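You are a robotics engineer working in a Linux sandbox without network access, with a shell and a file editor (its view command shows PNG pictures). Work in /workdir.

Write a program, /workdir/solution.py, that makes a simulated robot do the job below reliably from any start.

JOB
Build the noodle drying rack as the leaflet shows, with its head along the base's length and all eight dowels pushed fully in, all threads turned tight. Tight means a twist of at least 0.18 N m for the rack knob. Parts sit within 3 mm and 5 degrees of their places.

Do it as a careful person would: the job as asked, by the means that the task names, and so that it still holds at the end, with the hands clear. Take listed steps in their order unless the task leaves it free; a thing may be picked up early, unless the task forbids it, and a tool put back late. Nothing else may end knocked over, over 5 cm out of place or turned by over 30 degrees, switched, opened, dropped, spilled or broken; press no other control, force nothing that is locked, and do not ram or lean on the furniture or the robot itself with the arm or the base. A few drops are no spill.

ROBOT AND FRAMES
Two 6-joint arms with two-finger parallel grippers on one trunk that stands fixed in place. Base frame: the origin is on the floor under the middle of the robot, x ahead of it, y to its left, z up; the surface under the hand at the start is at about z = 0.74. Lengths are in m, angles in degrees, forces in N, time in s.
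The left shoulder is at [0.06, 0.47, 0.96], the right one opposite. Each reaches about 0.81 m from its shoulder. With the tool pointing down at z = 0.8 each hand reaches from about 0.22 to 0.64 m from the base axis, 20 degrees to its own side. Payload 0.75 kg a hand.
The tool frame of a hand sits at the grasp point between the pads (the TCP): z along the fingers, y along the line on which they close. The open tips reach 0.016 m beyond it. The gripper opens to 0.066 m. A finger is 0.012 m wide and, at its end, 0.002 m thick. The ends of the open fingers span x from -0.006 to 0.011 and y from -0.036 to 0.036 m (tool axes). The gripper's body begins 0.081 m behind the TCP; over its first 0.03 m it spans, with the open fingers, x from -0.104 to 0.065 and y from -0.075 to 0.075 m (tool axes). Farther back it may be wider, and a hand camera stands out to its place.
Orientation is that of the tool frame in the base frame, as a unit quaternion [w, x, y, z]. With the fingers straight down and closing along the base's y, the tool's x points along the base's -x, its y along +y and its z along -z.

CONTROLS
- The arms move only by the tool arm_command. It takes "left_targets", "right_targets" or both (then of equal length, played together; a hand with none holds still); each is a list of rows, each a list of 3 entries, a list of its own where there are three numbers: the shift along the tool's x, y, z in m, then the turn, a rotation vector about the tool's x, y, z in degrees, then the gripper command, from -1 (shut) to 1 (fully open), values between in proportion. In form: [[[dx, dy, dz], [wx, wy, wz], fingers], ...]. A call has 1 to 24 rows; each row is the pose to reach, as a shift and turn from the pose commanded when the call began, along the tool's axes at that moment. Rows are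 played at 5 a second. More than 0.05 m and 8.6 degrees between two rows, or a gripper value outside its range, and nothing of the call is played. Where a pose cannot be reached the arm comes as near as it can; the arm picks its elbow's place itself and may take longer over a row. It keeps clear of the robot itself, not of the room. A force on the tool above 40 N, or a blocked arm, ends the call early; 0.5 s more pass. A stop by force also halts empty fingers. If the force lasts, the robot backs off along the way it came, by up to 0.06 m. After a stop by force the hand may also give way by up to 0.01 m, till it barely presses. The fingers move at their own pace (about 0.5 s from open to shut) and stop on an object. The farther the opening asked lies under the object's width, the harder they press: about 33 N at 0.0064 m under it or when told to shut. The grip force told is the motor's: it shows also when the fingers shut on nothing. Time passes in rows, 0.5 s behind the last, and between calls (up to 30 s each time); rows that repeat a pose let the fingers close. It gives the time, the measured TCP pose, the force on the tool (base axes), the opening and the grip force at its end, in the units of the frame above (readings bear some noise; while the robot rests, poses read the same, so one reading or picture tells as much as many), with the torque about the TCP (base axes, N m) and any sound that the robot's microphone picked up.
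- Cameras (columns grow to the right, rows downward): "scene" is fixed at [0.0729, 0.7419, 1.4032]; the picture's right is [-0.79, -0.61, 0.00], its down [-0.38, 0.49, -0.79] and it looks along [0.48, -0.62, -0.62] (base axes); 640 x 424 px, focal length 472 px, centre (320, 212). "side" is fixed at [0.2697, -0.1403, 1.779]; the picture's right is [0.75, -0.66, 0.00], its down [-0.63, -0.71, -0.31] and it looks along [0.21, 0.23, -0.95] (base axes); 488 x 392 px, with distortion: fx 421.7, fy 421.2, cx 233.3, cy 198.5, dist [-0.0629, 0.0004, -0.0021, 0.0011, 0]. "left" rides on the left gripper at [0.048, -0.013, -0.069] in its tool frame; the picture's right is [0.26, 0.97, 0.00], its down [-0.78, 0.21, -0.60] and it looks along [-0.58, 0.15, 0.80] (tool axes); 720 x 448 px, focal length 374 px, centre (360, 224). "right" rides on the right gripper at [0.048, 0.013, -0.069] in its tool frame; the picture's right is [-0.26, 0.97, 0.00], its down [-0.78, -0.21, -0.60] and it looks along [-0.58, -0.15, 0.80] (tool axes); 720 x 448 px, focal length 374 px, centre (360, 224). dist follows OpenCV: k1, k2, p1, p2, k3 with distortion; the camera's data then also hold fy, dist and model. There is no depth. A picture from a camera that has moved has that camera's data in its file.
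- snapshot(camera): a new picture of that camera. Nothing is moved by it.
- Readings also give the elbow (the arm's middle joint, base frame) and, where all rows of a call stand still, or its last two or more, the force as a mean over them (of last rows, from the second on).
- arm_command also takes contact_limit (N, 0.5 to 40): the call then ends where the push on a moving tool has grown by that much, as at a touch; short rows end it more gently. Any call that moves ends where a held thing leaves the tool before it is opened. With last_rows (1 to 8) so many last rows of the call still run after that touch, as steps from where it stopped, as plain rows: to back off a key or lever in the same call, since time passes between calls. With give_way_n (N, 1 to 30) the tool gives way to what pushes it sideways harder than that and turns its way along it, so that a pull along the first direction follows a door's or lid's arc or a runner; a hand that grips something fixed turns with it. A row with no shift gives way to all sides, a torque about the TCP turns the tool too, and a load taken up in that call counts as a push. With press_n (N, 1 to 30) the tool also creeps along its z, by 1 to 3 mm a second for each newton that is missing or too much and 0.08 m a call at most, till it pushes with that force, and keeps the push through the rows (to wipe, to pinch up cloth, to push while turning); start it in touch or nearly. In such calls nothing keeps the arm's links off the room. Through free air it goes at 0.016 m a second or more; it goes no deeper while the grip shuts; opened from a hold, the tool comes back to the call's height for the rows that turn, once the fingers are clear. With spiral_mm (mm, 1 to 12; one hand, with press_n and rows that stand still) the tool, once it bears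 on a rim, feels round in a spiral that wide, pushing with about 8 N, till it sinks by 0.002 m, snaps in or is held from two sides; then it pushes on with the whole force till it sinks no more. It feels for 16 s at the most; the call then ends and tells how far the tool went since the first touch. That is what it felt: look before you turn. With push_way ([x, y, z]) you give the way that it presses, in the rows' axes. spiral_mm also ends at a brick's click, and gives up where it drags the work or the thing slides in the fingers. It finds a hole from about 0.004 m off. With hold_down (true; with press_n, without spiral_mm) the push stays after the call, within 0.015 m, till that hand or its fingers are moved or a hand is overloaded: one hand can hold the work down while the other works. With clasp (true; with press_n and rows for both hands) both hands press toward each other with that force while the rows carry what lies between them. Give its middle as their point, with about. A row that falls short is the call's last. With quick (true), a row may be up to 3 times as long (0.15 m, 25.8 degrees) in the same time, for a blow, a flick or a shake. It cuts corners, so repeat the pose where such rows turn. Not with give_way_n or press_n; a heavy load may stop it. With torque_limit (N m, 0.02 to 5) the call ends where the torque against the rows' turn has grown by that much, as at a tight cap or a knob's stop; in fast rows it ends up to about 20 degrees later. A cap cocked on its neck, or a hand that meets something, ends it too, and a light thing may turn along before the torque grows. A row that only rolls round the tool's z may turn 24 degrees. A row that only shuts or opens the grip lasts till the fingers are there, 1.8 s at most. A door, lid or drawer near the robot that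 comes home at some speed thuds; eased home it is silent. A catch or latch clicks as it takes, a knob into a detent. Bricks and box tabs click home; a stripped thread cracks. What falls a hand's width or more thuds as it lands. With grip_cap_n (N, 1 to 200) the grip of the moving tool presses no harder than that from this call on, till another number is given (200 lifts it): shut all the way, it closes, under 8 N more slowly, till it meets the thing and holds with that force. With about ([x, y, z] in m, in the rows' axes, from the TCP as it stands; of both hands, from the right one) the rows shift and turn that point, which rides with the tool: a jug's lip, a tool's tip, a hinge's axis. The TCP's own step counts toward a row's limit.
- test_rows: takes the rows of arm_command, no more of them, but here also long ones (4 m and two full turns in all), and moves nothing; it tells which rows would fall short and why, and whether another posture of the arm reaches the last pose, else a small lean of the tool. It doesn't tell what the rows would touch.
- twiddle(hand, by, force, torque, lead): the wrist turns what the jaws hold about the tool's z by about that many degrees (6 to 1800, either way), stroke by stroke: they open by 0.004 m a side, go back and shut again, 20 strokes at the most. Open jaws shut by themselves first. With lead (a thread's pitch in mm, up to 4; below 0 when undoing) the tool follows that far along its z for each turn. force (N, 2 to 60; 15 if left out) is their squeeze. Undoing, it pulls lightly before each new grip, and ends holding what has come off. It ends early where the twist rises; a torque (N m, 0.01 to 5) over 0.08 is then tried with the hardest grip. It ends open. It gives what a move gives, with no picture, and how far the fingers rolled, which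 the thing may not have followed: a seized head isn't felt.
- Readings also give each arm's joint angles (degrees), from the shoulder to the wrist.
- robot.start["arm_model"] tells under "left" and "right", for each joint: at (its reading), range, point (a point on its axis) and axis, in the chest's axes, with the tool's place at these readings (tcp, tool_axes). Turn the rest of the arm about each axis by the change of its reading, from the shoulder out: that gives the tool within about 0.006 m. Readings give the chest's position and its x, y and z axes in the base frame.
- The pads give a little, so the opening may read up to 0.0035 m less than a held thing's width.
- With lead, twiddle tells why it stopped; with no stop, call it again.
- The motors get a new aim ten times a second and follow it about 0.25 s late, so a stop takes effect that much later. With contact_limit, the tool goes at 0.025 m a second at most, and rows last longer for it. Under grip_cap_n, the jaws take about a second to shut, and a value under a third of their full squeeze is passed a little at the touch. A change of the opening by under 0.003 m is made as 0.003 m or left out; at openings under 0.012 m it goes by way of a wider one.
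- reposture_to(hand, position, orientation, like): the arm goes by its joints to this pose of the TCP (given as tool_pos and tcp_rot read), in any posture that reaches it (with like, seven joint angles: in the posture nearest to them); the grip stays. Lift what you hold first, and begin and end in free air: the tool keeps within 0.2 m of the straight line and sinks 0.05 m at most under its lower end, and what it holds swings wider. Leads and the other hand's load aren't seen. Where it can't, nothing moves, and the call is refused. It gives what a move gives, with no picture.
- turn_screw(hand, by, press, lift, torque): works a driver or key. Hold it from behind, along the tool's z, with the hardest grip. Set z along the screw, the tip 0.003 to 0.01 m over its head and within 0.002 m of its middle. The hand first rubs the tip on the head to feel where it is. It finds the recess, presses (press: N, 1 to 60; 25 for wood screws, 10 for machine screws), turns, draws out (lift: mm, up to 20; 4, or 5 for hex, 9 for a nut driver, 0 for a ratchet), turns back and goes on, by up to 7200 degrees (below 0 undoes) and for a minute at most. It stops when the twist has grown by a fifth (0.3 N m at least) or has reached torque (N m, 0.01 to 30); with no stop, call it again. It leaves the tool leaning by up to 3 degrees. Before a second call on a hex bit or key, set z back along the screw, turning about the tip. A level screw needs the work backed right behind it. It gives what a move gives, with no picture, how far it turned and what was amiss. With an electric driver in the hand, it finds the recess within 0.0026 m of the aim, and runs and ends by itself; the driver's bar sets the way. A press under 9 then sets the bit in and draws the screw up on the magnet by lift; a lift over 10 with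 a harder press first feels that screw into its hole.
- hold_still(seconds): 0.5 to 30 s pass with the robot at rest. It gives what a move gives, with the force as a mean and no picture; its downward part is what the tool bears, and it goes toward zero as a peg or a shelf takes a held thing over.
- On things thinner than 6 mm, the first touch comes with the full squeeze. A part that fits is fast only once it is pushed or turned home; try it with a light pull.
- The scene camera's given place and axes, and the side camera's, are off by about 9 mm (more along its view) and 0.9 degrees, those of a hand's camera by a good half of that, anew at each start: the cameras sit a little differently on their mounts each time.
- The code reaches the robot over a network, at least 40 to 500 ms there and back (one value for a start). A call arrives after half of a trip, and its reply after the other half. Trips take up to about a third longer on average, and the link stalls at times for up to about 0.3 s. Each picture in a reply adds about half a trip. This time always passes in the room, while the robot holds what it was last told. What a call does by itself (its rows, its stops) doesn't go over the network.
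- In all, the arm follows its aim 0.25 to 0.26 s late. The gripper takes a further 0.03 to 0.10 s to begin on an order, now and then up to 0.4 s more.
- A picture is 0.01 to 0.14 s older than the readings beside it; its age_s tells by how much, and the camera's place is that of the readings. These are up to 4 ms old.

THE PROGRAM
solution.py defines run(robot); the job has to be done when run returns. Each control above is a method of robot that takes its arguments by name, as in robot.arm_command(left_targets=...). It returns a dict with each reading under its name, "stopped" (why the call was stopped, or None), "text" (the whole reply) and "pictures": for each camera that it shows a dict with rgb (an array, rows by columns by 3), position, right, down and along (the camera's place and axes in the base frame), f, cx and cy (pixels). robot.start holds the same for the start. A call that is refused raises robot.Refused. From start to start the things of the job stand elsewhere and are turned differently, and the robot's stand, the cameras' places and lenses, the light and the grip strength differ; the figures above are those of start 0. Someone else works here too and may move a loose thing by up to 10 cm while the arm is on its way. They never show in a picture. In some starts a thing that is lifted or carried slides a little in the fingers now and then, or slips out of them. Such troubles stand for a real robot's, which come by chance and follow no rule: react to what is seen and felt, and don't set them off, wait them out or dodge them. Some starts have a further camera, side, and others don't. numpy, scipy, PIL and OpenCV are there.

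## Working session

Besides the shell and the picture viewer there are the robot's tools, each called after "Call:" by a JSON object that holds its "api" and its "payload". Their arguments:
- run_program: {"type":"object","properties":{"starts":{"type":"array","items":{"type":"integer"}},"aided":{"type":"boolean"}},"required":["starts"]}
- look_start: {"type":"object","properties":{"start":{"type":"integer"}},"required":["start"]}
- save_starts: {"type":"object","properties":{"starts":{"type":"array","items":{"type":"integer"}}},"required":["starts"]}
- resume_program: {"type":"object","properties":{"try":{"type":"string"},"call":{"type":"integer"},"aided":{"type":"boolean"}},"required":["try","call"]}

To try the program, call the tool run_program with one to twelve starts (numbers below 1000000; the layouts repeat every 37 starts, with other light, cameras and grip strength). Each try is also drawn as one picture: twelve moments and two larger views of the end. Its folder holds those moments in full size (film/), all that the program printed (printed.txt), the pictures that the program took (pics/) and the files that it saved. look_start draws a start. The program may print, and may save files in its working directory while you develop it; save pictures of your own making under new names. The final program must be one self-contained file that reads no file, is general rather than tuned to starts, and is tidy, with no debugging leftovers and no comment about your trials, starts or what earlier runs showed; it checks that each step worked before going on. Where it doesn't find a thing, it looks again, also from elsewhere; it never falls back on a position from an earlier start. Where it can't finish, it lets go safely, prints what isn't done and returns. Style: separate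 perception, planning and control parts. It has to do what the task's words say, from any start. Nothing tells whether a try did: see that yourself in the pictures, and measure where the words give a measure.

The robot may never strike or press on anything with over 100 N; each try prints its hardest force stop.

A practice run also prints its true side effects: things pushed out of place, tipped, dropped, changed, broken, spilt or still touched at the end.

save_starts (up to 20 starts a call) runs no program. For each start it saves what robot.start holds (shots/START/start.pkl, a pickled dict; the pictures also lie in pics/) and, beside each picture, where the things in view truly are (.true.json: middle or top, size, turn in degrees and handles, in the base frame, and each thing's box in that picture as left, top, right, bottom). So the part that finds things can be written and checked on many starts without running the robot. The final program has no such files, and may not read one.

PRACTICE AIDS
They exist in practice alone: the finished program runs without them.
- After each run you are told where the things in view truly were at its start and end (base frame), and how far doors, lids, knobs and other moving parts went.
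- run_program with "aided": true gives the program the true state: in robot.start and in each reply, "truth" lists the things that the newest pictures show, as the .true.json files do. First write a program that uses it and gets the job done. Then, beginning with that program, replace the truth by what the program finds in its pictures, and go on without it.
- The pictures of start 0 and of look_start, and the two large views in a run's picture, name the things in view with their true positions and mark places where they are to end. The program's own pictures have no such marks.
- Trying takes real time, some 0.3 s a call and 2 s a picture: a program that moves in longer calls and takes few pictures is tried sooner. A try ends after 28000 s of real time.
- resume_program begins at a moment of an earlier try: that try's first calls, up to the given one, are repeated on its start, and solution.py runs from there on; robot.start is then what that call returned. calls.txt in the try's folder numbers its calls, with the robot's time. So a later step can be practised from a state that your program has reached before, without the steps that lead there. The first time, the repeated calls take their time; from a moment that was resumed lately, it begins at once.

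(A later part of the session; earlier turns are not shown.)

```bash
cd /workdir; python3 -c "
import numpy, scipy, cv2, PIL
print(numpy.__version__, scipy.__version__, cv2.__version__, PIL.__version__)
"; python3 -c "import matplotlib" ; python3 - <<'E'
import json,glob,pickle
for s in range(37):
    things={}
    for f in glob.glob(f'shots/{s}/pics/*.true.json'):
        for t in json.load(open(f))['things']:
            things[(t['name'],tuple(t['centre']))]=t
    d=pickle.load(open(f'shots/{s}/start.pkl','rb'))
    print(s, list(d['pictures']), 'scene',d['pictures']['scene']['position'], d['pictures']['scene']['rgb'].shape, d['left_tool_pos'], d['right_tool_pos'], d['chest position'])
    for k,t in sorted(things.items()):
        if t['name']!='dowel': print('    ',t['name'],t['centre'],t['size'],t['yaw'],t['tilt'],t['foot_top_z'])
    print('     dowels', [ (t['size'],t['tilt']) for t in things.values() if t['name']=='dowel'][:1], sum(t['name']=='dowel' for t in things.values()))
E
```

```text
2.3.5 1.16.1 4.12.0 12.3.0
0 ['scene', 'right', 'left', 'side'] scene [0.0729 0.7419 1.4032] (424, 640, 3) [0.3844, 0.2922, 1.0896] [0.3499, -0.0525, 0.9623] [0.0001, 0.0001, 0.9599]
     dowel rest [0.512, 0.344, 0.751] [0.12, 0.152, 0.023] -88.0 0 [0.74, 0.763]
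     dowel rest [0.61, -0.219, 0.751] [0.12, 0.152, 0.023] -60.0 0 [0.74, 0.763]
     rack base [0.478, 0.086, 0.757] [0.16, 0.2, 0.034] -163.0 0 [0.74, 0.774]
     rack head [0.366, -0.191, 0.755] [0.052, 0.212, 0.03] 4.0 0 [0.74, 0.77]
     rack knob [0.314, 0.091, 0.753] [0.036, 0.036, 0.026] 6.0 0 [0.74, 0.766]
     rack post [0.399, 0.37, 0.755] [0.03, 0.03, 0.234] 90.0 90 [0.74, 0.77]
     dowels [([0.16, 0.012, 0.012], 9)] 8
1 ['scene', 'right', 'left', 'side'] scene [0.112  0.4408 1.5997] (424, 640, 3) [0.3169, 0.1573, 1.0336] [0.3453, -0.0737, 0.9623] [0.0001, -0.0, 0.9599]
     dowel rest [0.529, 0.309, 0.751] [0.12, 0.152, 0.023] -86.0 0 [0.74, 0.763]
     dowel rest [0.61, -0.268, 0.751] [0.12, 0.152, 0.023] -103.0 0 [0.74, 0.763]
     rack base [0.552, 0.032, 0.757] [0.16, 0.2, 0.034] 145.0 0 [0.74, 0.774]
     rack head [0.381, -0.25, 0.755] [0.052, 0.212, 0.03] 15.0 0 [0.74, 0.77]
     rack knob [0.335, -0.098, 0.753] [0.036, 0.036, 0.026] 28.0 0 [0.74, 0.766]
     rack post [0.336, 0.145, 0.755] [0.03, 0.03, 0.234] 95.0 90 [0.74, 0.77]
     dowels [([0.16, 0.012, 0.012], 9)] 8
2 ['scene', 'right', 'left', 'side'] scene [ 0.1764 -0.5442  1.6108] (424, 640, 3) [0.3875, 0.157, 0.9638] [0.3784, -0.1767, 0.9869] [-0.0, 0.0003, 0.96]
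     dowel rest [0.489, -0.291, 0.751] [0.12, 0.152, 0.023] -100.0 0 [0.74, 0.763]
     dowel rest [0.578, 0.264, 0.751] [0.12, 0.152, 0.023] -97.0 0 [0.74, 0.763]
     leaflet [0.706, -0.067, 0.873] [0.42, 0.193, 0.265] -84.0 0 [0.74, 1.005]
     rack base [0.461, -0.064, 0.757] [0.16, 0.2, 0.034] 95.0 0 [0.74, 0.774]
     rack head [0.332, -0.299, 0.755] [0.052, 0.212, 0.03] 14.0 0 [0.74, 0.77]
     rack knob [0.356, 0.11, 0.753] [0.036, 0.036, 0.026] 171.0 0 [0.74, 0.766]
     rack post [0.321, 0.312, 0.755] [0.03, 0.03, 0.234] 72.0 90 [0.74, 0.77]
     dowels [([0.16, 0.012, 0.012], 9)] 8
3 ['scene', 'right', 'left', 'side'] scene [ 0.197  -0.5974  1.5259] (424, 640, 3) [0.3968, 0.2433, 0.9936] [0.2832, -0.0611, 1.0776] [0.0, 0.0, 0.9599]
     dowel rest [0.567, 0.367, 0.751] [0.12, 0.152, 0.023] -84.0 0 [0.74, 0.763]
     rack base [0.496, 0.042, 0.757] [0.16, 0.2, 0.034] -52.0 0 [0.74, 0.774]
     rack head [0.351, -0.231, 0.755] [0.052, 0.212, 0.03] -172.0 0 [0.74, 0.77]
     rack knob [0.275, -0.024, 0.753] [0.036, 0.036, 0.026] -73.0 0 [0.74, 0.766]
     rack post [0.438, 0.381, 0.755] [0.03, 0.03, 0.234] 97.0 90 [0.74, 0.77]
     dowels [([0.16, 0.012, 0.012], 9)] 8
4 ['scene', 'right', 'left', 'side'] scene [ 0.4822 -0.7334  1.3748] (424, 640, 3) [0.422, 0.3093, 0.9855] [0.3387, -0.1031, 1.0058] [-0.0001, -0.0, 0.9601]
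     dowel rest [0.489, -0.279, 0.751] [0.12, 0.152, 0.023] -84.0 0 [0.74, 0.763]
     dowel rest [0.5, 0.346, 0.751] [0.12, 0.152, 0.023] -120.0 0 [0.74, 0.763]
     leaflet [0.79, 0.112, 0.873] [0.42, 0.193, 0.265] -91.0 0 [0.74, 1.005]
     rack base [0.52, 0.002, 0.757] [0.16, 0.2, 0.034] 33.0 0 [0.74, 0.774]
     rack head [0.332, -0.27, 0.755] [0.052, 0.212, 0.03] 4.0 0 [0.74, 0.77]
     rack knob [0.315, 0.002, 0.753] [0.036, 0.036, 0.026] 169.0 0 [0.74, 0.766]
     rack post [0.343, 0.262, 0.755] [0.03, 0.03, 0.234] 81.0 90 [0.74, 0.77]
     dowels [([0.16, 0.012, 0.012], 9)] 8
5 ['scene', 'right', 'left', 'side'] scene [-0.1181 -0.6646  1.7985] (424, 640, 3) [0.3565, 0.2189, 1.0156] [0.3287, -0.1328, 1.0341] [0.0, 0.0, 0.96]
     dowel rest [0.55, 0.328, 0.751] [0.12, 0.152, 0.023] -108.0 0 [0.74, 0.763]
     dowel rest [0.575, -0.326, 0.751] [0.12, 0.152, 0.023] -88.0 0 [0.74, 0.763]
     rack base [0.583, -0.051, 0.757] [0.16, 0.2, 0.034] -18.0 0 [0.74, 0.774]
     rack head [0.423, -0.197, 0.755] [0.052, 0.212, 0.03] -3.0 0 [0.74, 0.77]
     rack knob [0.338, 0.003, 0.753] [0.036, 0.036, 0.026] -22.0 0 [0.74, 0.766]
     rack post [0.355, 0.208, 0.755] [0.03, 0.03, 0.234] 82.0 90 [0.74, 0.77]
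     dowels [([0.16, 0.012, 0.012], 9)] 8
6 ['scene', 'right', 'left', 'side'] scene [-0.1268  0.8918  2.1582] (424, 640, 3) [0.4212, 0.2998, 1.0091] [0.3328, -0.1213, 1.005] [0.0, 0.0002, 0.96]
     dowel rest [0.49, 0.297, 0.751] [0.12, 0.152, 0.023] -60.0 0 [0.74, 0.763]
     dowel rest [0.532, -0.26, 0.751] [0.12, 0.152, 0.023] -88.0 0 [0.74, 0.763]
     rack base [0.474, -0.013, 0.757] [0.16, 0.2, 0.034] 58.0 0 [0.74, 0.774]
     rack head [0.329, -0.265, 0.755] [0.052, 0.212, 0.03] 0.0 0 [0.74, 0.77]
     rack knob [0.426, 0.155, 0.753] [0.036, 0.036, 0.026] 132.0 0 [0.74, 0.766]
     rack post [0.295, 0.234, 0.755] [0.03, 0.03, 0.234] 83.0 90 [0.74, 0.77]
     dowels [([0.16, 0.012, 0.012], 9)] 8
7 ['scene', 'right', 'left', 'side'] scene [0.6102 0.955  1.8048] (424, 640, 3) [0.3038, 0.1819, 1.0793] [0.343, -0.0871, 0.9939] [0.0001, 0.0001, 0.9601]
     dowel rest [0.557, 0.278, 0.751] [0.12, 0.152, 0.023] -62.0 0 [0.74, 0.763]
     dowel rest [0.566, -0.266, 0.751] [0.12, 0.152, 0.023] -105.0 0 [0.74, 0.763]
     rack base [0.455, 0.048, 0.757] [0.16, 0.2, 0.034] -5.0 0 [0.74, 0.774]
     rack head [0.344, -0.224, 0.755] [0.052, 0.212, 0.03] 171.0 0 [0.74, 0.77]
     rack knob [0.629, 0.087, 0.753] [0.036, 0.036, 0.026] -134.0 0 [0.74, 0.766]
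     rack post [0.397, 0.346, 0.755] [0.03, 0.03, 0.234] 73.0 90 [0.74, 0.77]
     dowels [([0.16, 0.012, 0.012], 9)] 8
8 ['scene', 'right', 'left', 'side'] scene [ 0.1543 -0.7238  1.5235] (424, 640, 3) [0.3785, 0.1774, 0.9884] [0.3276, -0.134, 1.0293] [-0.0001, -0.0, 0.9599]
     dowel rest [0.53, -0.325, 0.751] [0.12, 0.152, 0.023] -105.0 0 [0.74, 0.763]
     dowel rest [0.633, 0.276, 0.751] [0.12, 0.152, 0.023] -106.0 0 [0.74, 0.763]
     rack base [0.504, -0.038, 0.757] [0.16, 0.2, 0.034] 50.0 0 [0.74, 0.774]
     rack head [0.352, -0.376, 0.755] [0.052, 0.212, 0.03] -14.0 0 [0.74, 0.77]
     rack knob [0.326, -0.202, 0.753] [0.036, 0.036, 0.026] 63.0 0 [0.74, 0.766]
     rack post [0.295, 0.274, 0.755] [0.03, 0.03, 0.234] 103.0 90 [0.74, 0.77]
     dowels [([0.16, 0.012, 0.012], 9)] 8
9 ['scene', 'right', 'left', 'side'] scene [ 0.0892 -0.7453  1.8519] (424, 640, 3) [0.3681, 0.2595, 1.0237] [0.3457, -0.0717, 0.9627] [0.0001, 0.0001, 0.9601]
     dowel rest [0.508, 0.325, 0.751] [0.12, 0.152, 0.023] -104.0 0 [0.74, 0.763]
     dowel rest [0.541, -0.23, 0.751] [0.12, 0.152, 0.023] -100.0 0 [0.74, 0.763]
     rack base [0.474, 0.025, 0.757] [0.16, 0.2, 0.034] -102.0 0 [0.74, 0.774]
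     rack head [0.386, -0.288, 0.755] [0.052, 0.212, 0.03] 0.0 0 [0.74, 0.77]
     rack knob [0.624, 0.168, 0.753] [0.036, 0.036, 0.026] 130.0 0 [0.74, 0.766]
     rack post [0.369, 0.362, 0.755] [0.03, 0.03, 0.234] 86.0 90 [0.74, 0.77]
     dowels [([0.16, 0.012, 0.012], 9)] 8
10 ['scene', 'right', 'left', 'side'] scene [0.9181 0.404  1.5978] (424, 640, 3) [0.3196, 0.1529, 1.0331] [0.3713, -0.1921, 0.9844] [0.0001, -0.0, 0.96]
     dowel rest [0.542, -0.421, 0.751] [0.12, 0.152, 0.023] -76.0 0 [0.74, 0.763]
     dowel rest [0.551, 0.215, 0.751] [0.12, 0.152, 0.023] -89.0 0 [0.74, 0.763]
     rack base [0.56, -0.041, 0.757] [0.16, 0.2, 0.034] 16.0 0 [0.74, 0.774]
     rack head [0.398, -0.329, 0.755] [0.052, 0.212, 0.03] 1.0 0 [0.74, 0.77]
     rack knob [0.486, -0.263, 0.753] [0.036, 0.036, 0.026] -158.0 0 [0.74, 0.766]
     rack post [0.424, 0.233, 0.755] [0.03, 0.03, 0.234] 91.0 90 [0.74, 0.77]
     dowels [([0.16, 0.012, 0.012], 9)] 8
11 ['scene', 'right', 'left', 'side'] scene [ 0.1677 -0.6292  1.4889] (424, 640, 3) [0.4166, 0.2528, 1.03] [0.2733, -0.0969, 1.058] [0.0, -0.0, 0.96]
     dowel rest [0.506, 0.24, 0.751] [0.12, 0.152, 0.023] -103.0 0 [0.74, 0.763]
     rack base [0.561, 0.004, 0.757] [0.16, 0.2, 0.034] -174.0 0 [0.74, 0.774]
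     rack head [0.386, -0.194, 0.755] [0.052, 0.212, 0.03] 156.0 0 [0.74, 0.77]
     rack knob [0.317, -0.043, 0.753] [0.036, 0.036, 0.026] -122.0 0 [0.74, 0.766]
     rack post [0.349, 0.211, 0.755] [0.03, 0.03, 0.234] 76.0 90 [0.74, 0.77]
     dowels [([0.16, 0.012, 0.012], 9)] 8
12 ['scene', 'right', 'left', 'side'] scene [ 0.4483 -0.6921  1.3424] (424, 640, 3) [0.3658, 0.2033, 1.0186] [0.3493, -0.0559, 0.9907] [-0.0001, 0.0, 0.9601]
     dowel rest [0.542, 0.326, 0.751] [0.12, 0.152, 0.023] -89.0 0 [0.74, 0.763]
     dowel rest [0.548, -0.2, 0.751] [0.12, 0.152, 0.023] -118.0 0 [0.74, 0.763]
     rack base [0.591, 0.068, 0.757] [0.16, 0.2, 0.034] -1.0 0 [0.74, 0.774]
     rack head [0.375, -0.162, 0.755] [0.052, 0.212, 0.03] 174.0 0 [0.74, 0.77]
     rack knob [0.361, 0.029, 0.753] [0.036, 0.036, 0.026] -67.0 0 [0.74, 0.766]
     rack post [0.397, 0.237, 0.755] [0.03, 0.03, 0.234] 86.0 90 [0.74, 0.77]
     dowels [([0.16, 0.012, 0.012], 9)] 8
13 ['scene', 'right', 'left', 'side'] scene [0.2693 0.7537 1.3801] (424, 640, 3) [0.3103, 0.1715, 1.0884] [0.2837, -0.0621, 1.0669] [0.0002, 0.0001, 0.96]
     dowel rest [0.45, 0.32, 0.751] [0.12, 0.152, 0.023] -108.0 0 [0.74, 0.763]
     rack base [0.442, -0.042, 0.757] [0.16, 0.2, 0.034] -177.0 0 [0.74, 0.774]
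     rack head [0.318, -0.368, 0.755] [0.052, 0.212, 0.03] 172.0 0 [0.74, 0.77]
     rack knob [0.587, 0.009, 0.753] [0.036, 0.036, 0.026] 81.0 0 [0.74, 0.766]
     rack post [0.298, 0.216, 0.755] [0.03, 0.03, 0.234] 96.0 90 [0.74, 0.77]
     dowels [([0.16, 0.012, 0.012], 9)] 8
14 ['scene', 'right', 'left', 'side'] scene [ 0.2927 -0.6453  1.4722] (424, 640, 3) [0.3306, 0.2574, 1.0919] [0.3498, -0.0548, 0.994] [-0.0001, -0.0001, 0.9599]
     dowel rest [0.523, 0.339, 0.751] [0.12, 0.152, 0.023] -96.0 0 [0.74, 0.763]
     dowel rest [0.607, -0.264, 0.751] [0.12, 0.152, 0.023] -95.0 0 [0.74, 0.763]
     rack base [0.484, 0.012, 0.757] [0.16, 0.2, 0.034] -69.0 0 [0.74, 0.774]
     rack head [0.419, -0.287, 0.755] [0.052, 0.212, 0.03] -179.0 0 [0.74, 0.77]
     rack knob [0.576, 0.167, 0.753] [0.036, 0.036, 0.026] -94.0 0 [0.74, 0.766]
     rack post [0.351, 0.256, 0.755] [0.03, 0.03, 0.234] 86.0 90 [0.74, 0.77]
     dowels [([0.16, 0.012, 0.012], 9)] 8
15 ['scene', 'right', 'left', 'side'] scene [0.396  0.7783 1.4461] (424, 640, 3) [0.3731, 0.2456, 1.0666] [0.3627, -0.6721, 1.0426] [0.0001, -0.0001, 0.9599]
     dowel rest [0.613, 0.349, 0.751] [0.12, 0.152, 0.023] -73.0 0 [0.74, 0.763]
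     rack base [0.575, 0.033, 0.757] [0.16, 0.2, 0.034] 40.0 0 [0.74, 0.774]
     rack head [0.415, -0.247, 0.755] [0.052, 0.212, 0.03] -11.0 0 [0.74, 0.77]
     rack knob [0.4, 0.137, 0.753] [0.036, 0.036, 0.026] 20.0 0 [0.74, 0.766]
     rack post [0.392, 0.314, 0.755] [0.03, 0.03, 0.234] 78.0 90 [0.74, 0.77]
     dowels [([0.16, 0.012, 0.012], 9)] 8
16 ['scene', 'right', 'left', 'side'] scene [0.114  0.3948 1.6352] (424, 640, 3) [0.4093, 0.203, 0.9913] [0.3312, -0.1239, 1.0131] [-0.0, 0.0, 0.9601]
     dowel rest [0.58, -0.353, 0.751] [0.12, 0.152, 0.023] -88.0 0 [0.74, 0.763]
     dowel rest [0.612, 0.256, 0.751] [0.12, 0.152, 0.023] -68.0 0 [0.74, 0.763]
     rack base [0.468, -0.063, 0.757] [0.16, 0.2, 0.034] -38.0 0 [0.74, 0.774]
     rack head [0.387, -0.331, 0.755] [0.052, 0.212, 0.03] -159.0 0 [0.74, 0.77]
     rack knob [0.395, 0.114, 0.753] [0.036, 0.036, 0.026] -120.0 0 [0.74, 0.766]
     rack post [0.322, 0.243, 0.755] [0.03, 0.03, 0.234] 86.0 90 [0.74, 0.77]
     dowels [([0.16, 0.012, 0.012], 9)] 8
17 ['scene', 'right', 'left', 'side'] scene [0.3892 0.6877 1.4003] (424, 640, 3) [0.3292, 0.1306, 0.9911] [0.2686, -0.11, 1.0754] [0.0, 0.0002, 0.9599]
     dowel rest [0.495, 0.183, 0.751] [0.12, 0.152, 0.023] -60.0 0 [0.74, 0.763]
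     rack base [0.49, -0.05, 0.757] [0.16, 0.2, 0.034] 6.0 0 [0.74, 0.774]
     rack head [0.348, -0.332, 0.755] [0.052, 0.212, 0.03] -9.0 0 [0.74, 0.77]
     rack knob [0.328, -0.162, 0.753] [0.036, 0.036, 0.026] 27.0 0 [0.74, 0.766]
     rack post [0.357, 0.215, 0.755] [0.03, 0.03, 0.234] 96.0 90 [0.74, 0.77]
     dowels [([0.16, 0.012, 0.012], 9)] 8
18 ['scene', 'right', 'left', 'side'] scene [0.2654 0.5791 1.5002] (424, 640, 3) [0.2695, 0.1071, 1.0797] [0.3715, -0.1924, 1.0019] [-0.0001, 0.0, 0.9599]
     dowel rest [0.506, -0.334, 0.751] [0.12, 0.152, 0.023] -97.0 0 [0.74, 0.763]
     dowel rest [0.545, 0.215, 0.751] [0.12, 0.152, 0.023] -102.0 0 [0.74, 0.763]
     rack base [0.516, -0.042, 0.757] [0.16, 0.2, 0.034] -25.0 0 [0.74, 0.774]
     rack head [0.33, -0.293, 0.755] [0.052, 0.212, 0.03] -179.0 0 [0.74, 0.77]
     rack knob [0.341, 0.023, 0.753] [0.036, 0.036, 0.026] -77.0 0 [0.74, 0.766]
     rack post [0.316, 0.199, 0.755] [0.03, 0.03, 0.234] 93.0 90 [0.74, 0.77]
     dowels [([0.16, 0.012, 0.012], 9)] 8
19 ['scene', 'right', 'left', 'side'] scene [ 0.273  -0.6285  1.553 ] (424, 640, 3) [0.3127, 0.1661, 1.0729] [0.2837, -0.0605, 1.0492] [0.0, 0.0, 0.9599]
     rack base [0.496, 0.057, 0.757] [0.16, 0.2, 0.034] 62.0 0 [0.74, 0.774]
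     rack head [0.341, -0.247, 0.755] [0.052, 0.212, 0.03] -13.0 0 [0.74, 0.77]
     rack knob [0.538, -0.117, 0.753] [0.036, 0.036, 0.026] 63.0 0 [0.74, 0.766]
     rack post [0.302, 0.274, 0.755] [0.03, 0.03, 0.234] 88.0 90 [0.74, 0.77]
     dowels [([0.16, 0.012, 0.012], 9)] 8
20 ['scene', 'right', 'left', 'side'] scene [0.3284 0.6574 1.4381] (424, 640, 3) [0.3338, 0.1191, 1.034] [0.3243, -0.1426, 1.0567] [0.0001, 0.0, 0.96]
     dowel rest [0.538, 0.215, 0.751] [0.12, 0.152, 0.023] -82.0 0 [0.74, 0.763]
     dowel rest [0.574, -0.34, 0.751] [0.12, 0.152, 0.023] -63.0 0 [0.74, 0.763]
     rack base [0.539, -0.058, 0.757] [0.16, 0.2, 0.034] 89.0 0 [0.74, 0.774]
     rack head [0.36, -0.08, 0.755] [0.052, 0.212, 0.03] 179.0 0 [0.74, 0.77]
     rack knob [0.434, -0.26, 0.753] [0.036, 0.036, 0.026] -18.0 0 [0.74, 0.766]
     rack post [0.332, 0.211, 0.755] [0.03, 0.03, 0.234] 96.0 90 [0.74, 0.77]
     dowels [([0.16, 0.012, 0.012], 9)] 8
21 ['scene', 'right', 'left', 'side'] scene [ 0.1603 -0.7517  1.6754] (424, 640, 3) [0.3156, 0.1618, 1.0584] [0.3527, -0.6853, 1.0273] [-0.0, 0.0, 0.9599]
     dowel rest [0.552, 0.272, 0.751] [0.12, 0.152, 0.023] -83.0 0 [0.74, 0.763]
     rack base [0.495, 0.031, 0.757] [0.16, 0.2, 0.034] 178.0 0 [0.74, 0.774]
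     rack head [0.361, -0.3, 0.755] [0.052, 0.212, 0.03] 19.0 0 [0.74, 0.77]
     rack knob [0.35, -0.043, 0.753] [0.036, 0.036, 0.026] -94.0 0 [0.74, 0.766]
     rack post [0.351, 0.243, 0.755] [0.03, 0.03, 0.234] 91.0 90 [0.74, 0.77]
     dowels [([0.16, 0.012, 0.012], 9)] 8
22 ['scene', 'right', 'left', 'side'] scene [0.5479 0.7431 1.3793] (424, 640, 3) [0.3378, 0.1071, 1.0262] [0.2625, -0.1232, 1.081] [0.0, 0.0, 0.96]
     dowel rest [0.594, 0.244, 0.751] [0.12, 0.152, 0.023] -114.0 0 [0.74, 0.763]
     rack base [0.428, -0.075, 0.757] [0.16, 0.2, 0.034] 129.0 0 [0.74, 0.774]
     rack head [0.322, -0.349, 0.755] [0.052, 0.212, 0.03] 8.0 0 [0.74, 0.77]
     rack knob [0.37, 0.262, 0.753] [0.036, 0.036, 0.026] 168.0 0 [0.74, 0.766]
     rack post [0.296, 0.235, 0.755] [0.03, 0.03, 0.234] 96.0 90 [0.74, 0.77]
     dowels [([0.16, 0.012, 0.012], 9)] 8
23 ['scene', 'right', 'left', 'side'] scene [ 0.1418 -0.6676  1.9155] (424, 640, 3) [0.4032, 0.277, 1.0151] [0.3437, -0.0843, 1.017] [0.0, -0.0001, 0.9599]
     dowel rest [0.524, 0.283, 0.751] [0.12, 0.152, 0.023] -99.0 0 [0.74, 0.763]
     dowel rest [0.533, -0.199, 0.751] [0.12, 0.152, 0.023] -90.0 0 [0.74, 0.763]
     rack base [0.535, 0.04, 0.757] [0.16, 0.2, 0.034] -14.0 0 [0.74, 0.774]
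     rack head [0.296, -0.265, 0.755] [0.052, 0.212, 0.03] 7.0 0 [0.74, 0.77]
     rack knob [0.371, 0.095, 0.753] [0.036, 0.036, 0.026] 120.0 0 [0.74, 0.766]
     rack post [0.329, 0.269, 0.755] [0.03, 0.03, 0.234] 78.0 90 [0.74, 0.77]
     dowels [([0.16, 0.012, 0.012], 9)] 8
24 ['scene', 'right', 'left', 'side'] scene [-0.2768  0.6656  2.2742] (424, 640, 3) [0.3216, 0.1483, 1.0504] [0.343, -0.088, 0.9877] [-0.0, -0.0001, 0.96]
     dowel rest [0.365, -0.272, 0.751] [0.12, 0.152, 0.023] -90.0 0 [0.74, 0.763]
     dowel rest [0.525, 0.289, 0.751] [0.12, 0.152, 0.023] -95.0 0 [0.74, 0.763]
     rack base [0.4, -0.033, 0.757] [0.16, 0.2, 0.034] -6.0 0 [0.74, 0.774]
     rack head [0.602, -0.03, 0.755] [0.052, 0.212, 0.03] -169.0 0 [0.74, 0.77]
     rack knob [0.318, 0.145, 0.753] [0.036, 0.036, 0.026] 125.0 0 [0.74, 0.766]
     rack post [0.312, 0.313, 0.755] [0.03, 0.03, 0.234] 78.0 90 [0.74, 0.77]
     dowels [([0.16, 0.012, 0.012], 9)] 8
25 ['scene', 'right', 'left', 'side'] scene [-0.2917  0.7823  1.9497] (424, 640, 3) [0.336, 0.7074, 1.0506] [0.272, -0.1009, 1.0751] [-0.0001, -0.0, 0.9599]
     rack base [0.511, -0.094, 0.757] [0.16, 0.2, 0.034] 112.0 0 [0.74, 0.774]
     rack head [0.378, -0.485, 0.755] [0.052, 0.212, 0.03] 16.0 0 [0.74, 0.77]
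     rack knob [0.322, 0.096, 0.753] [0.036, 0.036, 0.026] 90.0 0 [0.74, 0.766]
     rack post [0.449, 0.177, 0.755] [0.03, 0.03, 0.234] 72.0 90 [0.74, 0.77]
     dowels [([0.16, 0.012, 0.012], 9)] 8
26 ['scene', 'right', 'left', 'side'] scene [ 0.2709 -0.6283  1.4697] (424, 640, 3) [0.306, 0.1787, 1.0879] [0.3493, -0.0562, 1.0231] [-0.0, 0.0001, 0.9601]
     dowel rest [0.509, -0.208, 0.751] [0.12, 0.152, 0.023] -82.0 0 [0.74, 0.763]
     dowel rest [0.555, 0.32, 0.751] [0.12, 0.152, 0.023] -67.0 0 [0.74, 0.763]
     rack base [0.502, 0.046, 0.757] [0.16, 0.2, 0.034] -113.0 0 [0.74, 0.774]
     rack head [0.334, -0.21, 0.755] [0.052, 0.212, 0.03] 166.0 0 [0.74, 0.77]
     rack knob [0.302, -0.022, 0.753] [0.036, 0.036, 0.026] -6.0 0 [0.74, 0.766]
     rack post [0.32, 0.323, 0.755] [0.03, 0.03, 0.234] 73.0 90 [0.74, 0.77]
     dowels [([0.16, 0.012, 0.012], 9)] 8
27 ['scene', 'right', 'left', 'side'] scene [0.211  0.6312 1.5128] (424, 640, 3) [0.3345, 0.1162, 0.9918] [0.3808, -0.1723, 0.9894] [0.0001, -0.0001, 0.9599]
     dowel rest [0.539, 0.19, 0.751] [0.12, 0.152, 0.023] -86.0 0 [0.74, 0.763]
     dowel rest [0.612, -0.358, 0.751] [0.12, 0.152, 0.023] -116.0 0 [0.74, 0.763]
     rack base [0.528, -0.065, 0.757] [0.16, 0.2, 0.034] -4.0 0 [0.74, 0.774]
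     rack head [0.341, -0.261, 0.755] [0.052, 0.212, 0.03] -6.0 0 [0.74, 0.77]
     rack knob [0.494, -0.208, 0.753] [0.036, 0.036, 0.026] 80.0 0 [0.74, 0.766]
     rack post [0.392, 0.238, 0.755] [0.03, 0.03, 0.234] 107.0 90 [0.74, 0.77]
     dowels [([0.16, 0.012, 0.012], 9)] 8
28 ['scene', 'right', 'left', 'side'] scene [0.4553 0.8168 1.3847] (424, 640, 3) [0.3628, 0.2077, 0.9947] [0.2822, -0.0671, 1.0637] [-0.0, 0.0001, 0.9602]
     dowel rest [0.446, 0.327, 0.751] [0.12, 0.152, 0.023] -94.0 0 [0.74, 0.763]
     rack base [0.494, 0.019, 0.757] [0.16, 0.2, 0.034] 6.0 0 [0.74, 0.774]
     rack head [0.325, -0.309, 0.755] [0.052, 0.212, 0.03] -171.0 0 [0.74, 0.77]
     rack knob [0.362, -0.142, 0.753] [0.036, 0.036, 0.026] -115.0 0 [0.74, 0.766]
     rack post [0.331, 0.22, 0.755] [0.03, 0.03, 0.234] 92.0 90 [0.74, 0.77]
     dowels [([0.16, 0.012, 0.012], 9)] 8
29 ['scene', 'right', 'left', 'side'] scene [0.1818 0.4851 1.6825] (424, 640, 3) [0.3743, 0.2615, 1.0482] [0.2697, -0.1074, 1.0654] [0.0, 0.0001, 0.9601]
     dowel rest [0.454, 0.271, 0.751] [0.12, 0.152, 0.023] -106.0 0 [0.74, 0.763]
     dowel rest [0.514, -0.273, 0.751] [0.12, 0.152, 0.023] -76.0 0 [0.74, 0.763]
     rack base [0.431, 0.003, 0.757] [0.16, 0.2, 0.034] 82.0 0 [0.74, 0.774]
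     rack head [0.339, -0.39, 0.755] [0.052, 0.212, 0.03] 167.0 0 [0.74, 0.77]
     rack knob [0.508, -0.132, 0.753] [0.036, 0.036, 0.026] -109.0 0 [0.74, 0.766]
     rack post [0.325, 0.314, 0.755] [0.03, 0.03, 0.234] 86.0 90 [0.74, 0.77]
     dowels [([0.16, 0.012, 0.012], 9)] 8
30 ['scene', 'right', 'left', 'side'] scene [0.3955 0.613  1.488 ] (424, 640, 3) [0.2689, 0.1093, 1.0698] [0.3308, -0.1256, 1.0274] [0.0001, 0.0, 0.96]
     dowel rest [0.542, 0.244, 0.751] [0.12, 0.152, 0.023] -92.0 0 [0.74, 0.763]
     dowel rest [0.586, -0.273, 0.751] [0.12, 0.152, 0.023] -104.0 0 [0.74, 0.763]
     rack base [0.589, -0.032, 0.757] [0.16, 0.2, 0.034] 179.0 0 [0.74, 0.774]
     rack head [0.367, -0.346, 0.755] [0.052, 0.212, 0.03] 159.0 0 [0.74, 0.77]
     rack knob [0.411, -0.077, 0.753] [0.036, 0.036, 0.026] 17.0 0 [0.74, 0.766]
     rack post [0.317, 0.132, 0.755] [0.03, 0.03, 0.234] 91.0 90 [0.74, 0.77]
     dowels [([0.16, 0.012, 0.012], 9)] 8
31 ['scene', 'right', 'left', 'side'] scene [0.2242 0.6407 1.9315] (424, 640, 3) [0.3209, 0.1498, 1.0152] [0.3242, -0.1422, 1.0604] [-0.0, 0.0, 0.96]
     dowel rest [0.531, 0.225, 0.751] [0.12, 0.152, 0.023] -85.0 0 [0.74, 0.763]
     dowel rest [0.563, -0.335, 0.751] [0.12, 0.152, 0.023] -119.0 0 [0.74, 0.763]
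     rack base [0.519, 0.03, 0.757] [0.16, 0.2, 0.034] 99.0 0 [0.74, 0.774]
     rack head [0.351, -0.251, 0.755] [0.052, 0.212, 0.03] -154.0 0 [0.74, 0.77]
     rack knob [0.318, 0.199, 0.753] [0.036, 0.036, 0.026] 104.0 0 [0.74, 0.766]
     rack post [0.375, 0.219, 0.755] [0.03, 0.03, 0.234] 90.0 90 [0.74, 0.77]
     dowels [([0.16, 0.012, 0.012], 9)] 8
32 ['scene', 'right', 'left', 'side'] scene [0.4927 0.793  1.4383] (424, 640, 3) [0.3815, 0.253, 1.0252] [0.3434, -0.0859, 1.0281] [-0.0, 0.0001, 0.96]
     dowel rest [0.529, 0.306, 0.751] [0.12, 0.152, 0.023] -116.0 0 [0.74, 0.763]
     dowel rest [0.544, -0.252, 0.751] [0.12, 0.152, 0.023] -97.0 0 [0.74, 0.763]
     rack base [0.537, 0.025, 0.757] [0.16, 0.2, 0.034] -93.0 0 [0.74, 0.774]
     rack head [0.377, -0.212, 0.755] [0.052, 0.212, 0.03] 5.0 0 [0.74, 0.77]
     rack knob [0.306, 0.226, 0.753] [0.036, 0.036, 0.026] -45.0 0 [0.74, 0.766]
     rack post [0.371, 0.23, 0.755] [0.03, 0.03, 0.234] 91.0 90 [0.74, 0.77]
     dowels [([0.16, 0.012, 0.012], 9)] 8
33 ['scene', 'right', 'left', 'side'] scene [0.31   0.7502 1.4354] (424, 640, 3) [0.3442, 0.2381, 1.0611] [0.3469, -0.0687, 0.9894] [0.0001, -0.0001, 0.96]
     dowel rest [0.543, -0.203, 0.751] [0.12, 0.152, 0.023] -101.0 0 [0.74, 0.763]
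     dowel rest [0.552, 0.342, 0.751] [0.12, 0.152, 0.023] -60.0 0 [0.74, 0.763]
     rack base [0.58, 0.117, 0.757] [0.16, 0.2, 0.034] -3.0 0 [0.74, 0.774]
     rack head [0.341, -0.183, 0.755] [0.052, 0.212, 0.03] -170.0 0 [0.74, 0.77]
     rack knob [0.589, -0.08, 0.753] [0.036, 0.036, 0.026] 114.0 0 [0.74, 0.766]
     rack post [0.352, 0.208, 0.755] [0.03, 0.03, 0.234] 84.0 90 [0.74, 0.77]
     dowels [([0.16, 0.012, 0.012], 9)] 8
34 ['scene', 'right', 'left', 'side'] scene [0.7442 0.9044 1.7628] (424, 640, 3) [0.3588, 0.2155, 1.0172] [0.2822, -0.0693, 1.0709] [-0.0, -0.0, 0.9601]
     dowel rest [0.528, 0.288, 0.751] [0.12, 0.152, 0.023] -81.0 0 [0.74, 0.763]
     rack base [0.46, -0.006, 0.757] [0.16, 0.2, 0.034] -145.0 0 [0.74, 0.774]
     rack head [0.291, -0.081, 0.755] [0.052, 0.212, 0.03] -180.0 0 [0.74, 0.77]
     rack knob [0.307, 0.234, 0.753] [0.036, 0.036, 0.026] 113.0 0 [0.74, 0.766]
     rack post [0.372, 0.31, 0.755] [0.03, 0.03, 0.234] 92.0 90 [0.74, 0.77]
     dowels [([0.16, 0.012, 0.012], 9)] 8
35 ['scene', 'right', 'left', 'side'] scene [ 0.6763 -0.6808  1.4025] (424, 640, 3) [0.3931, 0.2797, 0.991] [0.3492, -0.0561, 0.9617] [0.0001, -0.0001, 0.9599]
     dowel rest [0.448, 0.282, 0.751] [0.12, 0.152, 0.023] -81.0 0 [0.74, 0.763]
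     dowel rest [0.476, -0.279, 0.751] [0.12, 0.152, 0.023] -103.0 0 [0.74, 0.763]
     leaflet [0.756, 0.033, 0.873] [0.42, 0.193, 0.265] -82.0 0 [0.74, 1.005]
     rack base [0.402, 0.062, 0.757] [0.16, 0.2, 0.034] -88.0 0 [0.74, 0.774]
     rack head [0.322, -0.166, 0.755] [0.052, 0.212, 0.03] 8.0 0 [0.74, 0.77]
     rack knob [0.459, -0.125, 0.753] [0.036, 0.036, 0.026] 58.0 0 [0.74, 0.766]
     rack post [0.291, 0.301, 0.755] [0.03, 0.03, 0.234] 92.0 90 [0.74, 0.77]
     dowels [([0.16, 0.012, 0.012], 9)] 8
36 ['scene', 'right', 'left', 'side'] scene [-0.1619  0.4291  1.3811] (424, 640, 3) [0.34, 0.101, 1.0364] [0.4567, -0.2868, 1.002] [0.0001, -0.0, 0.96]
     dowel rest [0.5, 0.189, 0.751] [0.12, 0.152, 0.023] -124.0 0 [0.74, 0.763]
     dowel rest [0.518, -0.414, 0.751] [0.12, 0.152, 0.023] -92.0 0 [0.74, 0.763]
     leaflet [0.749, -0.131, 0.873] [0.42, 0.193, 0.265] -86.0 0 [0.74, 1.005]
     rack base [0.512, -0.071, 0.757] [0.16, 0.2, 0.034] 21.0 0 [0.74, 0.774]
     rack head [0.352, -0.383, 0.755] [0.052, 0.212, 0.03] 7.0 0 [0.74, 0.77]
     rack knob [0.31, -0.013, 0.753] [0.036, 0.036, 0.026] -154.0 0 [0.74, 0.766]
     rack post [0.345, 0.21, 0.755] [0.03, 0.03, 0.234] 99.0 90 [0.74, 0.77]
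     dowels [([0.16, 0.012, 0.012], 9)] 8Traceback (most recent call last):
  File "<string>", line 1, in <module>
    import matplotlib
ModuleNotFoundError: No module named 'matplotlib'
```

```bash
cd /workdir; mkdir -p v; python3 - <<'E'
import pickle,cv2,numpy as np
for cam,n,cols in (('scene',12,3),('side',12,4),('left',9,3),('right',9,3)):
    ims=[]
    for s in range(n):
        d=pickle.load(open(f'shots/{s}/start.pkl','rb'))
        im=d['pictures'][cam]['rgb'][:,:,::-1].copy()
        cv2.putText(im,str(s),(5,25),0,0.8,(0,255,255),2)
        ims.append(im)
    H=max(i.shape[0] for i in ims);W=max(i.shape[1] for i in ims)
    ims=[np.pad(i,((0,H-i.shape[0]),(0,W-i.shape[1]),(0,0))) for i in ims]
    cv2.imwrite(f'v/{cam}.jpg',np.vstack([np.hstack(ims[i:i+cols]) for i in range(0,n,cols)]))
for s in range(37):
    d=pickle.load(open(f'shots/{s}/start.pkl','rb'))
    print(s,[(c,p['rgb'].shape[:2],p['f']) for c,p in d['pictures'].items()], d['pictures']['side']['position'])
E
```

```text
0 [('scene', (424, 640), 471.6), ('right', (448, 720), 374.3), ('left', (448, 720), 374.3), ('side', (392, 488), 421.7)] [ 0.2697 -0.1403  1.779 ]
1 [('scene', (424, 640), 477.8), ('right', (448, 720), 374.3), ('left', (448, 720), 374.3), ('side', (392, 488), 385.6)] [ 0.37   -0.1937  1.7799]
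2 [('scene', (424, 640), 425.0), ('right', (448, 720), 374.3), ('left', (448, 720), 374.3), ('side', (392, 488), 446.5)] [ 0.6774 -0.233   1.7767]
3 [('scene', (424, 640), 441.5), ('right', (448, 720), 374.3), ('left', (448, 720), 374.3), ('side', (392, 488), 399.2)] [0.2667 0.32   1.8018]
4 [('scene', (424, 640), 443.1), ('right', (448, 720), 374.3), ('left', (448, 720), 374.3), ('side', (392, 488), 414.6)] [ 0.2661 -0.02    1.798 ]
5 [('scene', (424, 640), 582.5), ('right', (448, 720), 374.3), ('left', (448, 720), 374.3), ('side', (392, 488), 409.2)] [ 0.2355 -0.1085  1.7914]
6 [('scene', (424, 640), 582.5), ('right', (448, 720), 374.3), ('left', (448, 720), 374.3), ('side', (392, 488), 506.9)] [ 0.0817 -0.2057  2.068 ]
7 [('scene', (424, 640), 582.5), ('right', (448, 720), 374.3), ('left', (448, 720), 374.3), ('side', (392, 488), 506.9)] [0.0872 0.1677 2.1345]
8 [('scene', (424, 640), 433.1), ('right', (448, 720), 374.3), ('left', (448, 720), 374.3), ('side', (392, 488), 506.9)] [-0.0224 -0.1444  2.133 ]
9 [('scene', (424, 640), 582.5), ('right', (448, 720), 374.3), ('left', (448, 720), 374.3), ('side', (392, 488), 400.8)] [ 0.2629 -0.1453  1.8059]
10 [('scene', (424, 640), 456.0), ('right', (448, 720), 374.3), ('left', (448, 720), 374.3), ('side', (392, 488), 426.0)] [ 0.2657 -0.2193  1.7963]
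11 [('scene', (424, 640), 499.4), ('right', (448, 720), 374.3), ('left', (448, 720), 374.3), ('side', (392, 488), 377.4)] [0.553  0.0446 1.7908]
12 [('scene', (424, 640), 499.5), ('right', (448, 720), 374.3), ('left', (448, 720), 374.3), ('side', (392, 488), 403.3)] [ 0.2327 -0.1674  1.7106]
13 [('scene', (424, 640), 453.7), ('right', (448, 720), 374.3), ('left', (448, 720), 374.3), ('side', (392, 488), 400.6)] [0.2452 0.0617 1.8257]
14 [('scene', (424, 640), 416.8), ('right', (448, 720), 374.3), ('left', (448, 720), 374.3), ('side', (392, 488), 448.5)] [ 0.2264 -0.0577  1.7629]
15 [('scene', (424, 640), 420.8), ('right', (448, 720), 374.3), ('left', (448, 720), 374.3), ('side', (392, 488), 438.4)] [ 0.4784 -0.0065  1.9652]
16 [('scene', (424, 640), 455.8), ('right', (448, 720), 374.3), ('left', (448, 720), 374.3), ('side', (392, 488), 506.9)] [ 0.1231 -0.0736  2.1345]
17 [('scene', (424, 640), 449.0), ('right', (448, 720), 374.3), ('left', (448, 720), 374.3), ('side', (392, 488), 447.6)] [0.5704 0.0379 1.8054]
18 [('scene', (424, 640), 415.4), ('right', (448, 720), 374.3), ('left', (448, 720), 374.3), ('side', (392, 488), 506.9)] [ 0.0684 -0.3428  2.0514]
19 [('scene', (424, 640), 431.2), ('right', (448, 720), 374.3), ('left', (448, 720), 374.3), ('side', (392, 488), 506.9)] [ 0.0916 -0.0204  2.1255]
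20 [('scene', (424, 640), 429.2), ('right', (448, 720), 374.3), ('left', (448, 720), 374.3), ('side', (392, 488), 408.9)] [0.2806 0.0791 1.7863]
21 [('scene', (424, 640), 385.2), ('right', (448, 720), 374.3), ('left', (448, 720), 374.3), ('side', (392, 488), 506.9)] [ 0.2055 -0.1124  1.8935]
22 [('scene', (424, 640), 474.0), ('right', (448, 720), 374.3), ('left', (448, 720), 374.3), ('side', (392, 488), 399.0)] [0.3121 0.1442 1.8175]
23 [('scene', (424, 640), 576.8), ('right', (448, 720), 374.3), ('left', (448, 720), 374.3), ('side', (392, 488), 413.9)] [ 0.2943 -0.1004  1.7945]
24 [('scene', (424, 640), 582.5), ('right', (448, 720), 374.3), ('left', (448, 720), 374.3), ('side', (392, 488), 438.2)] [0.7373 0.0906 1.7701]
25 [('scene', (424, 640), 582.5), ('right', (448, 720), 374.3), ('left', (448, 720), 374.3), ('side', (392, 488), 328.4)] [0.0679 0.1508 1.9666]
26 [('scene', (424, 640), 444.6), ('right', (448, 720), 374.3), ('left', (448, 720), 374.3), ('side', (392, 488), 437.2)] [0.6062 0.199  1.8096]
27 [('scene', (424, 640), 424.5), ('right', (448, 720), 374.3), ('left', (448, 720), 374.3), ('side', (392, 488), 375.4)] [ 0.5665 -0.2371  1.8413]
28 [('scene', (424, 640), 480.5), ('right', (448, 720), 374.3), ('left', (448, 720), 374.3), ('side', (392, 488), 504.6)] [0.2077 0.4433 2.116 ]
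29 [('scene', (424, 640), 409.5), ('right', (448, 720), 374.3), ('left', (448, 720), 374.3), ('side', (392, 488), 506.9)] [0.0606 0.0807 2.1687]
30 [('scene', (424, 640), 452.2), ('right', (448, 720), 374.3), ('left', (448, 720), 374.3), ('side', (392, 488), 460.2)] [ 0.3167 -0.029   1.7937]
31 [('scene', (424, 640), 566.6), ('right', (448, 720), 374.3), ('left', (448, 720), 374.3), ('side', (392, 488), 506.9)] [ 0.0339 -0.1688  2.0847]
32 [('scene', (424, 640), 483.6), ('right', (448, 720), 374.3), ('left', (448, 720), 374.3), ('side', (392, 488), 387.3)] [0.7098 0.2147 1.8028]
33 [('scene', (424, 640), 477.4), ('right', (448, 720), 374.3), ('left', (448, 720), 374.3), ('side', (392, 488), 506.9)] [0.1614 0.3839 2.0559]
34 [('scene', (424, 640), 582.5), ('right', (448, 720), 374.3), ('left', (448, 720), 374.3), ('side', (392, 488), 506.9)] [0.0613 0.1917 2.1164]
35 [('scene', (424, 640), 449.8), ('right', (448, 720), 374.3), ('left', (448, 720), 374.3), ('side', (392, 488), 506.9)] [-0.0085 -0.171   2.0787]
36 [('scene', (424, 640), 550.6), ('right', (448, 720), 374.3), ('left', (448, 720), 374.3), ('side', (392, 488), 412.0)] [ 0.5393 -0.1972  1.822 ]
```

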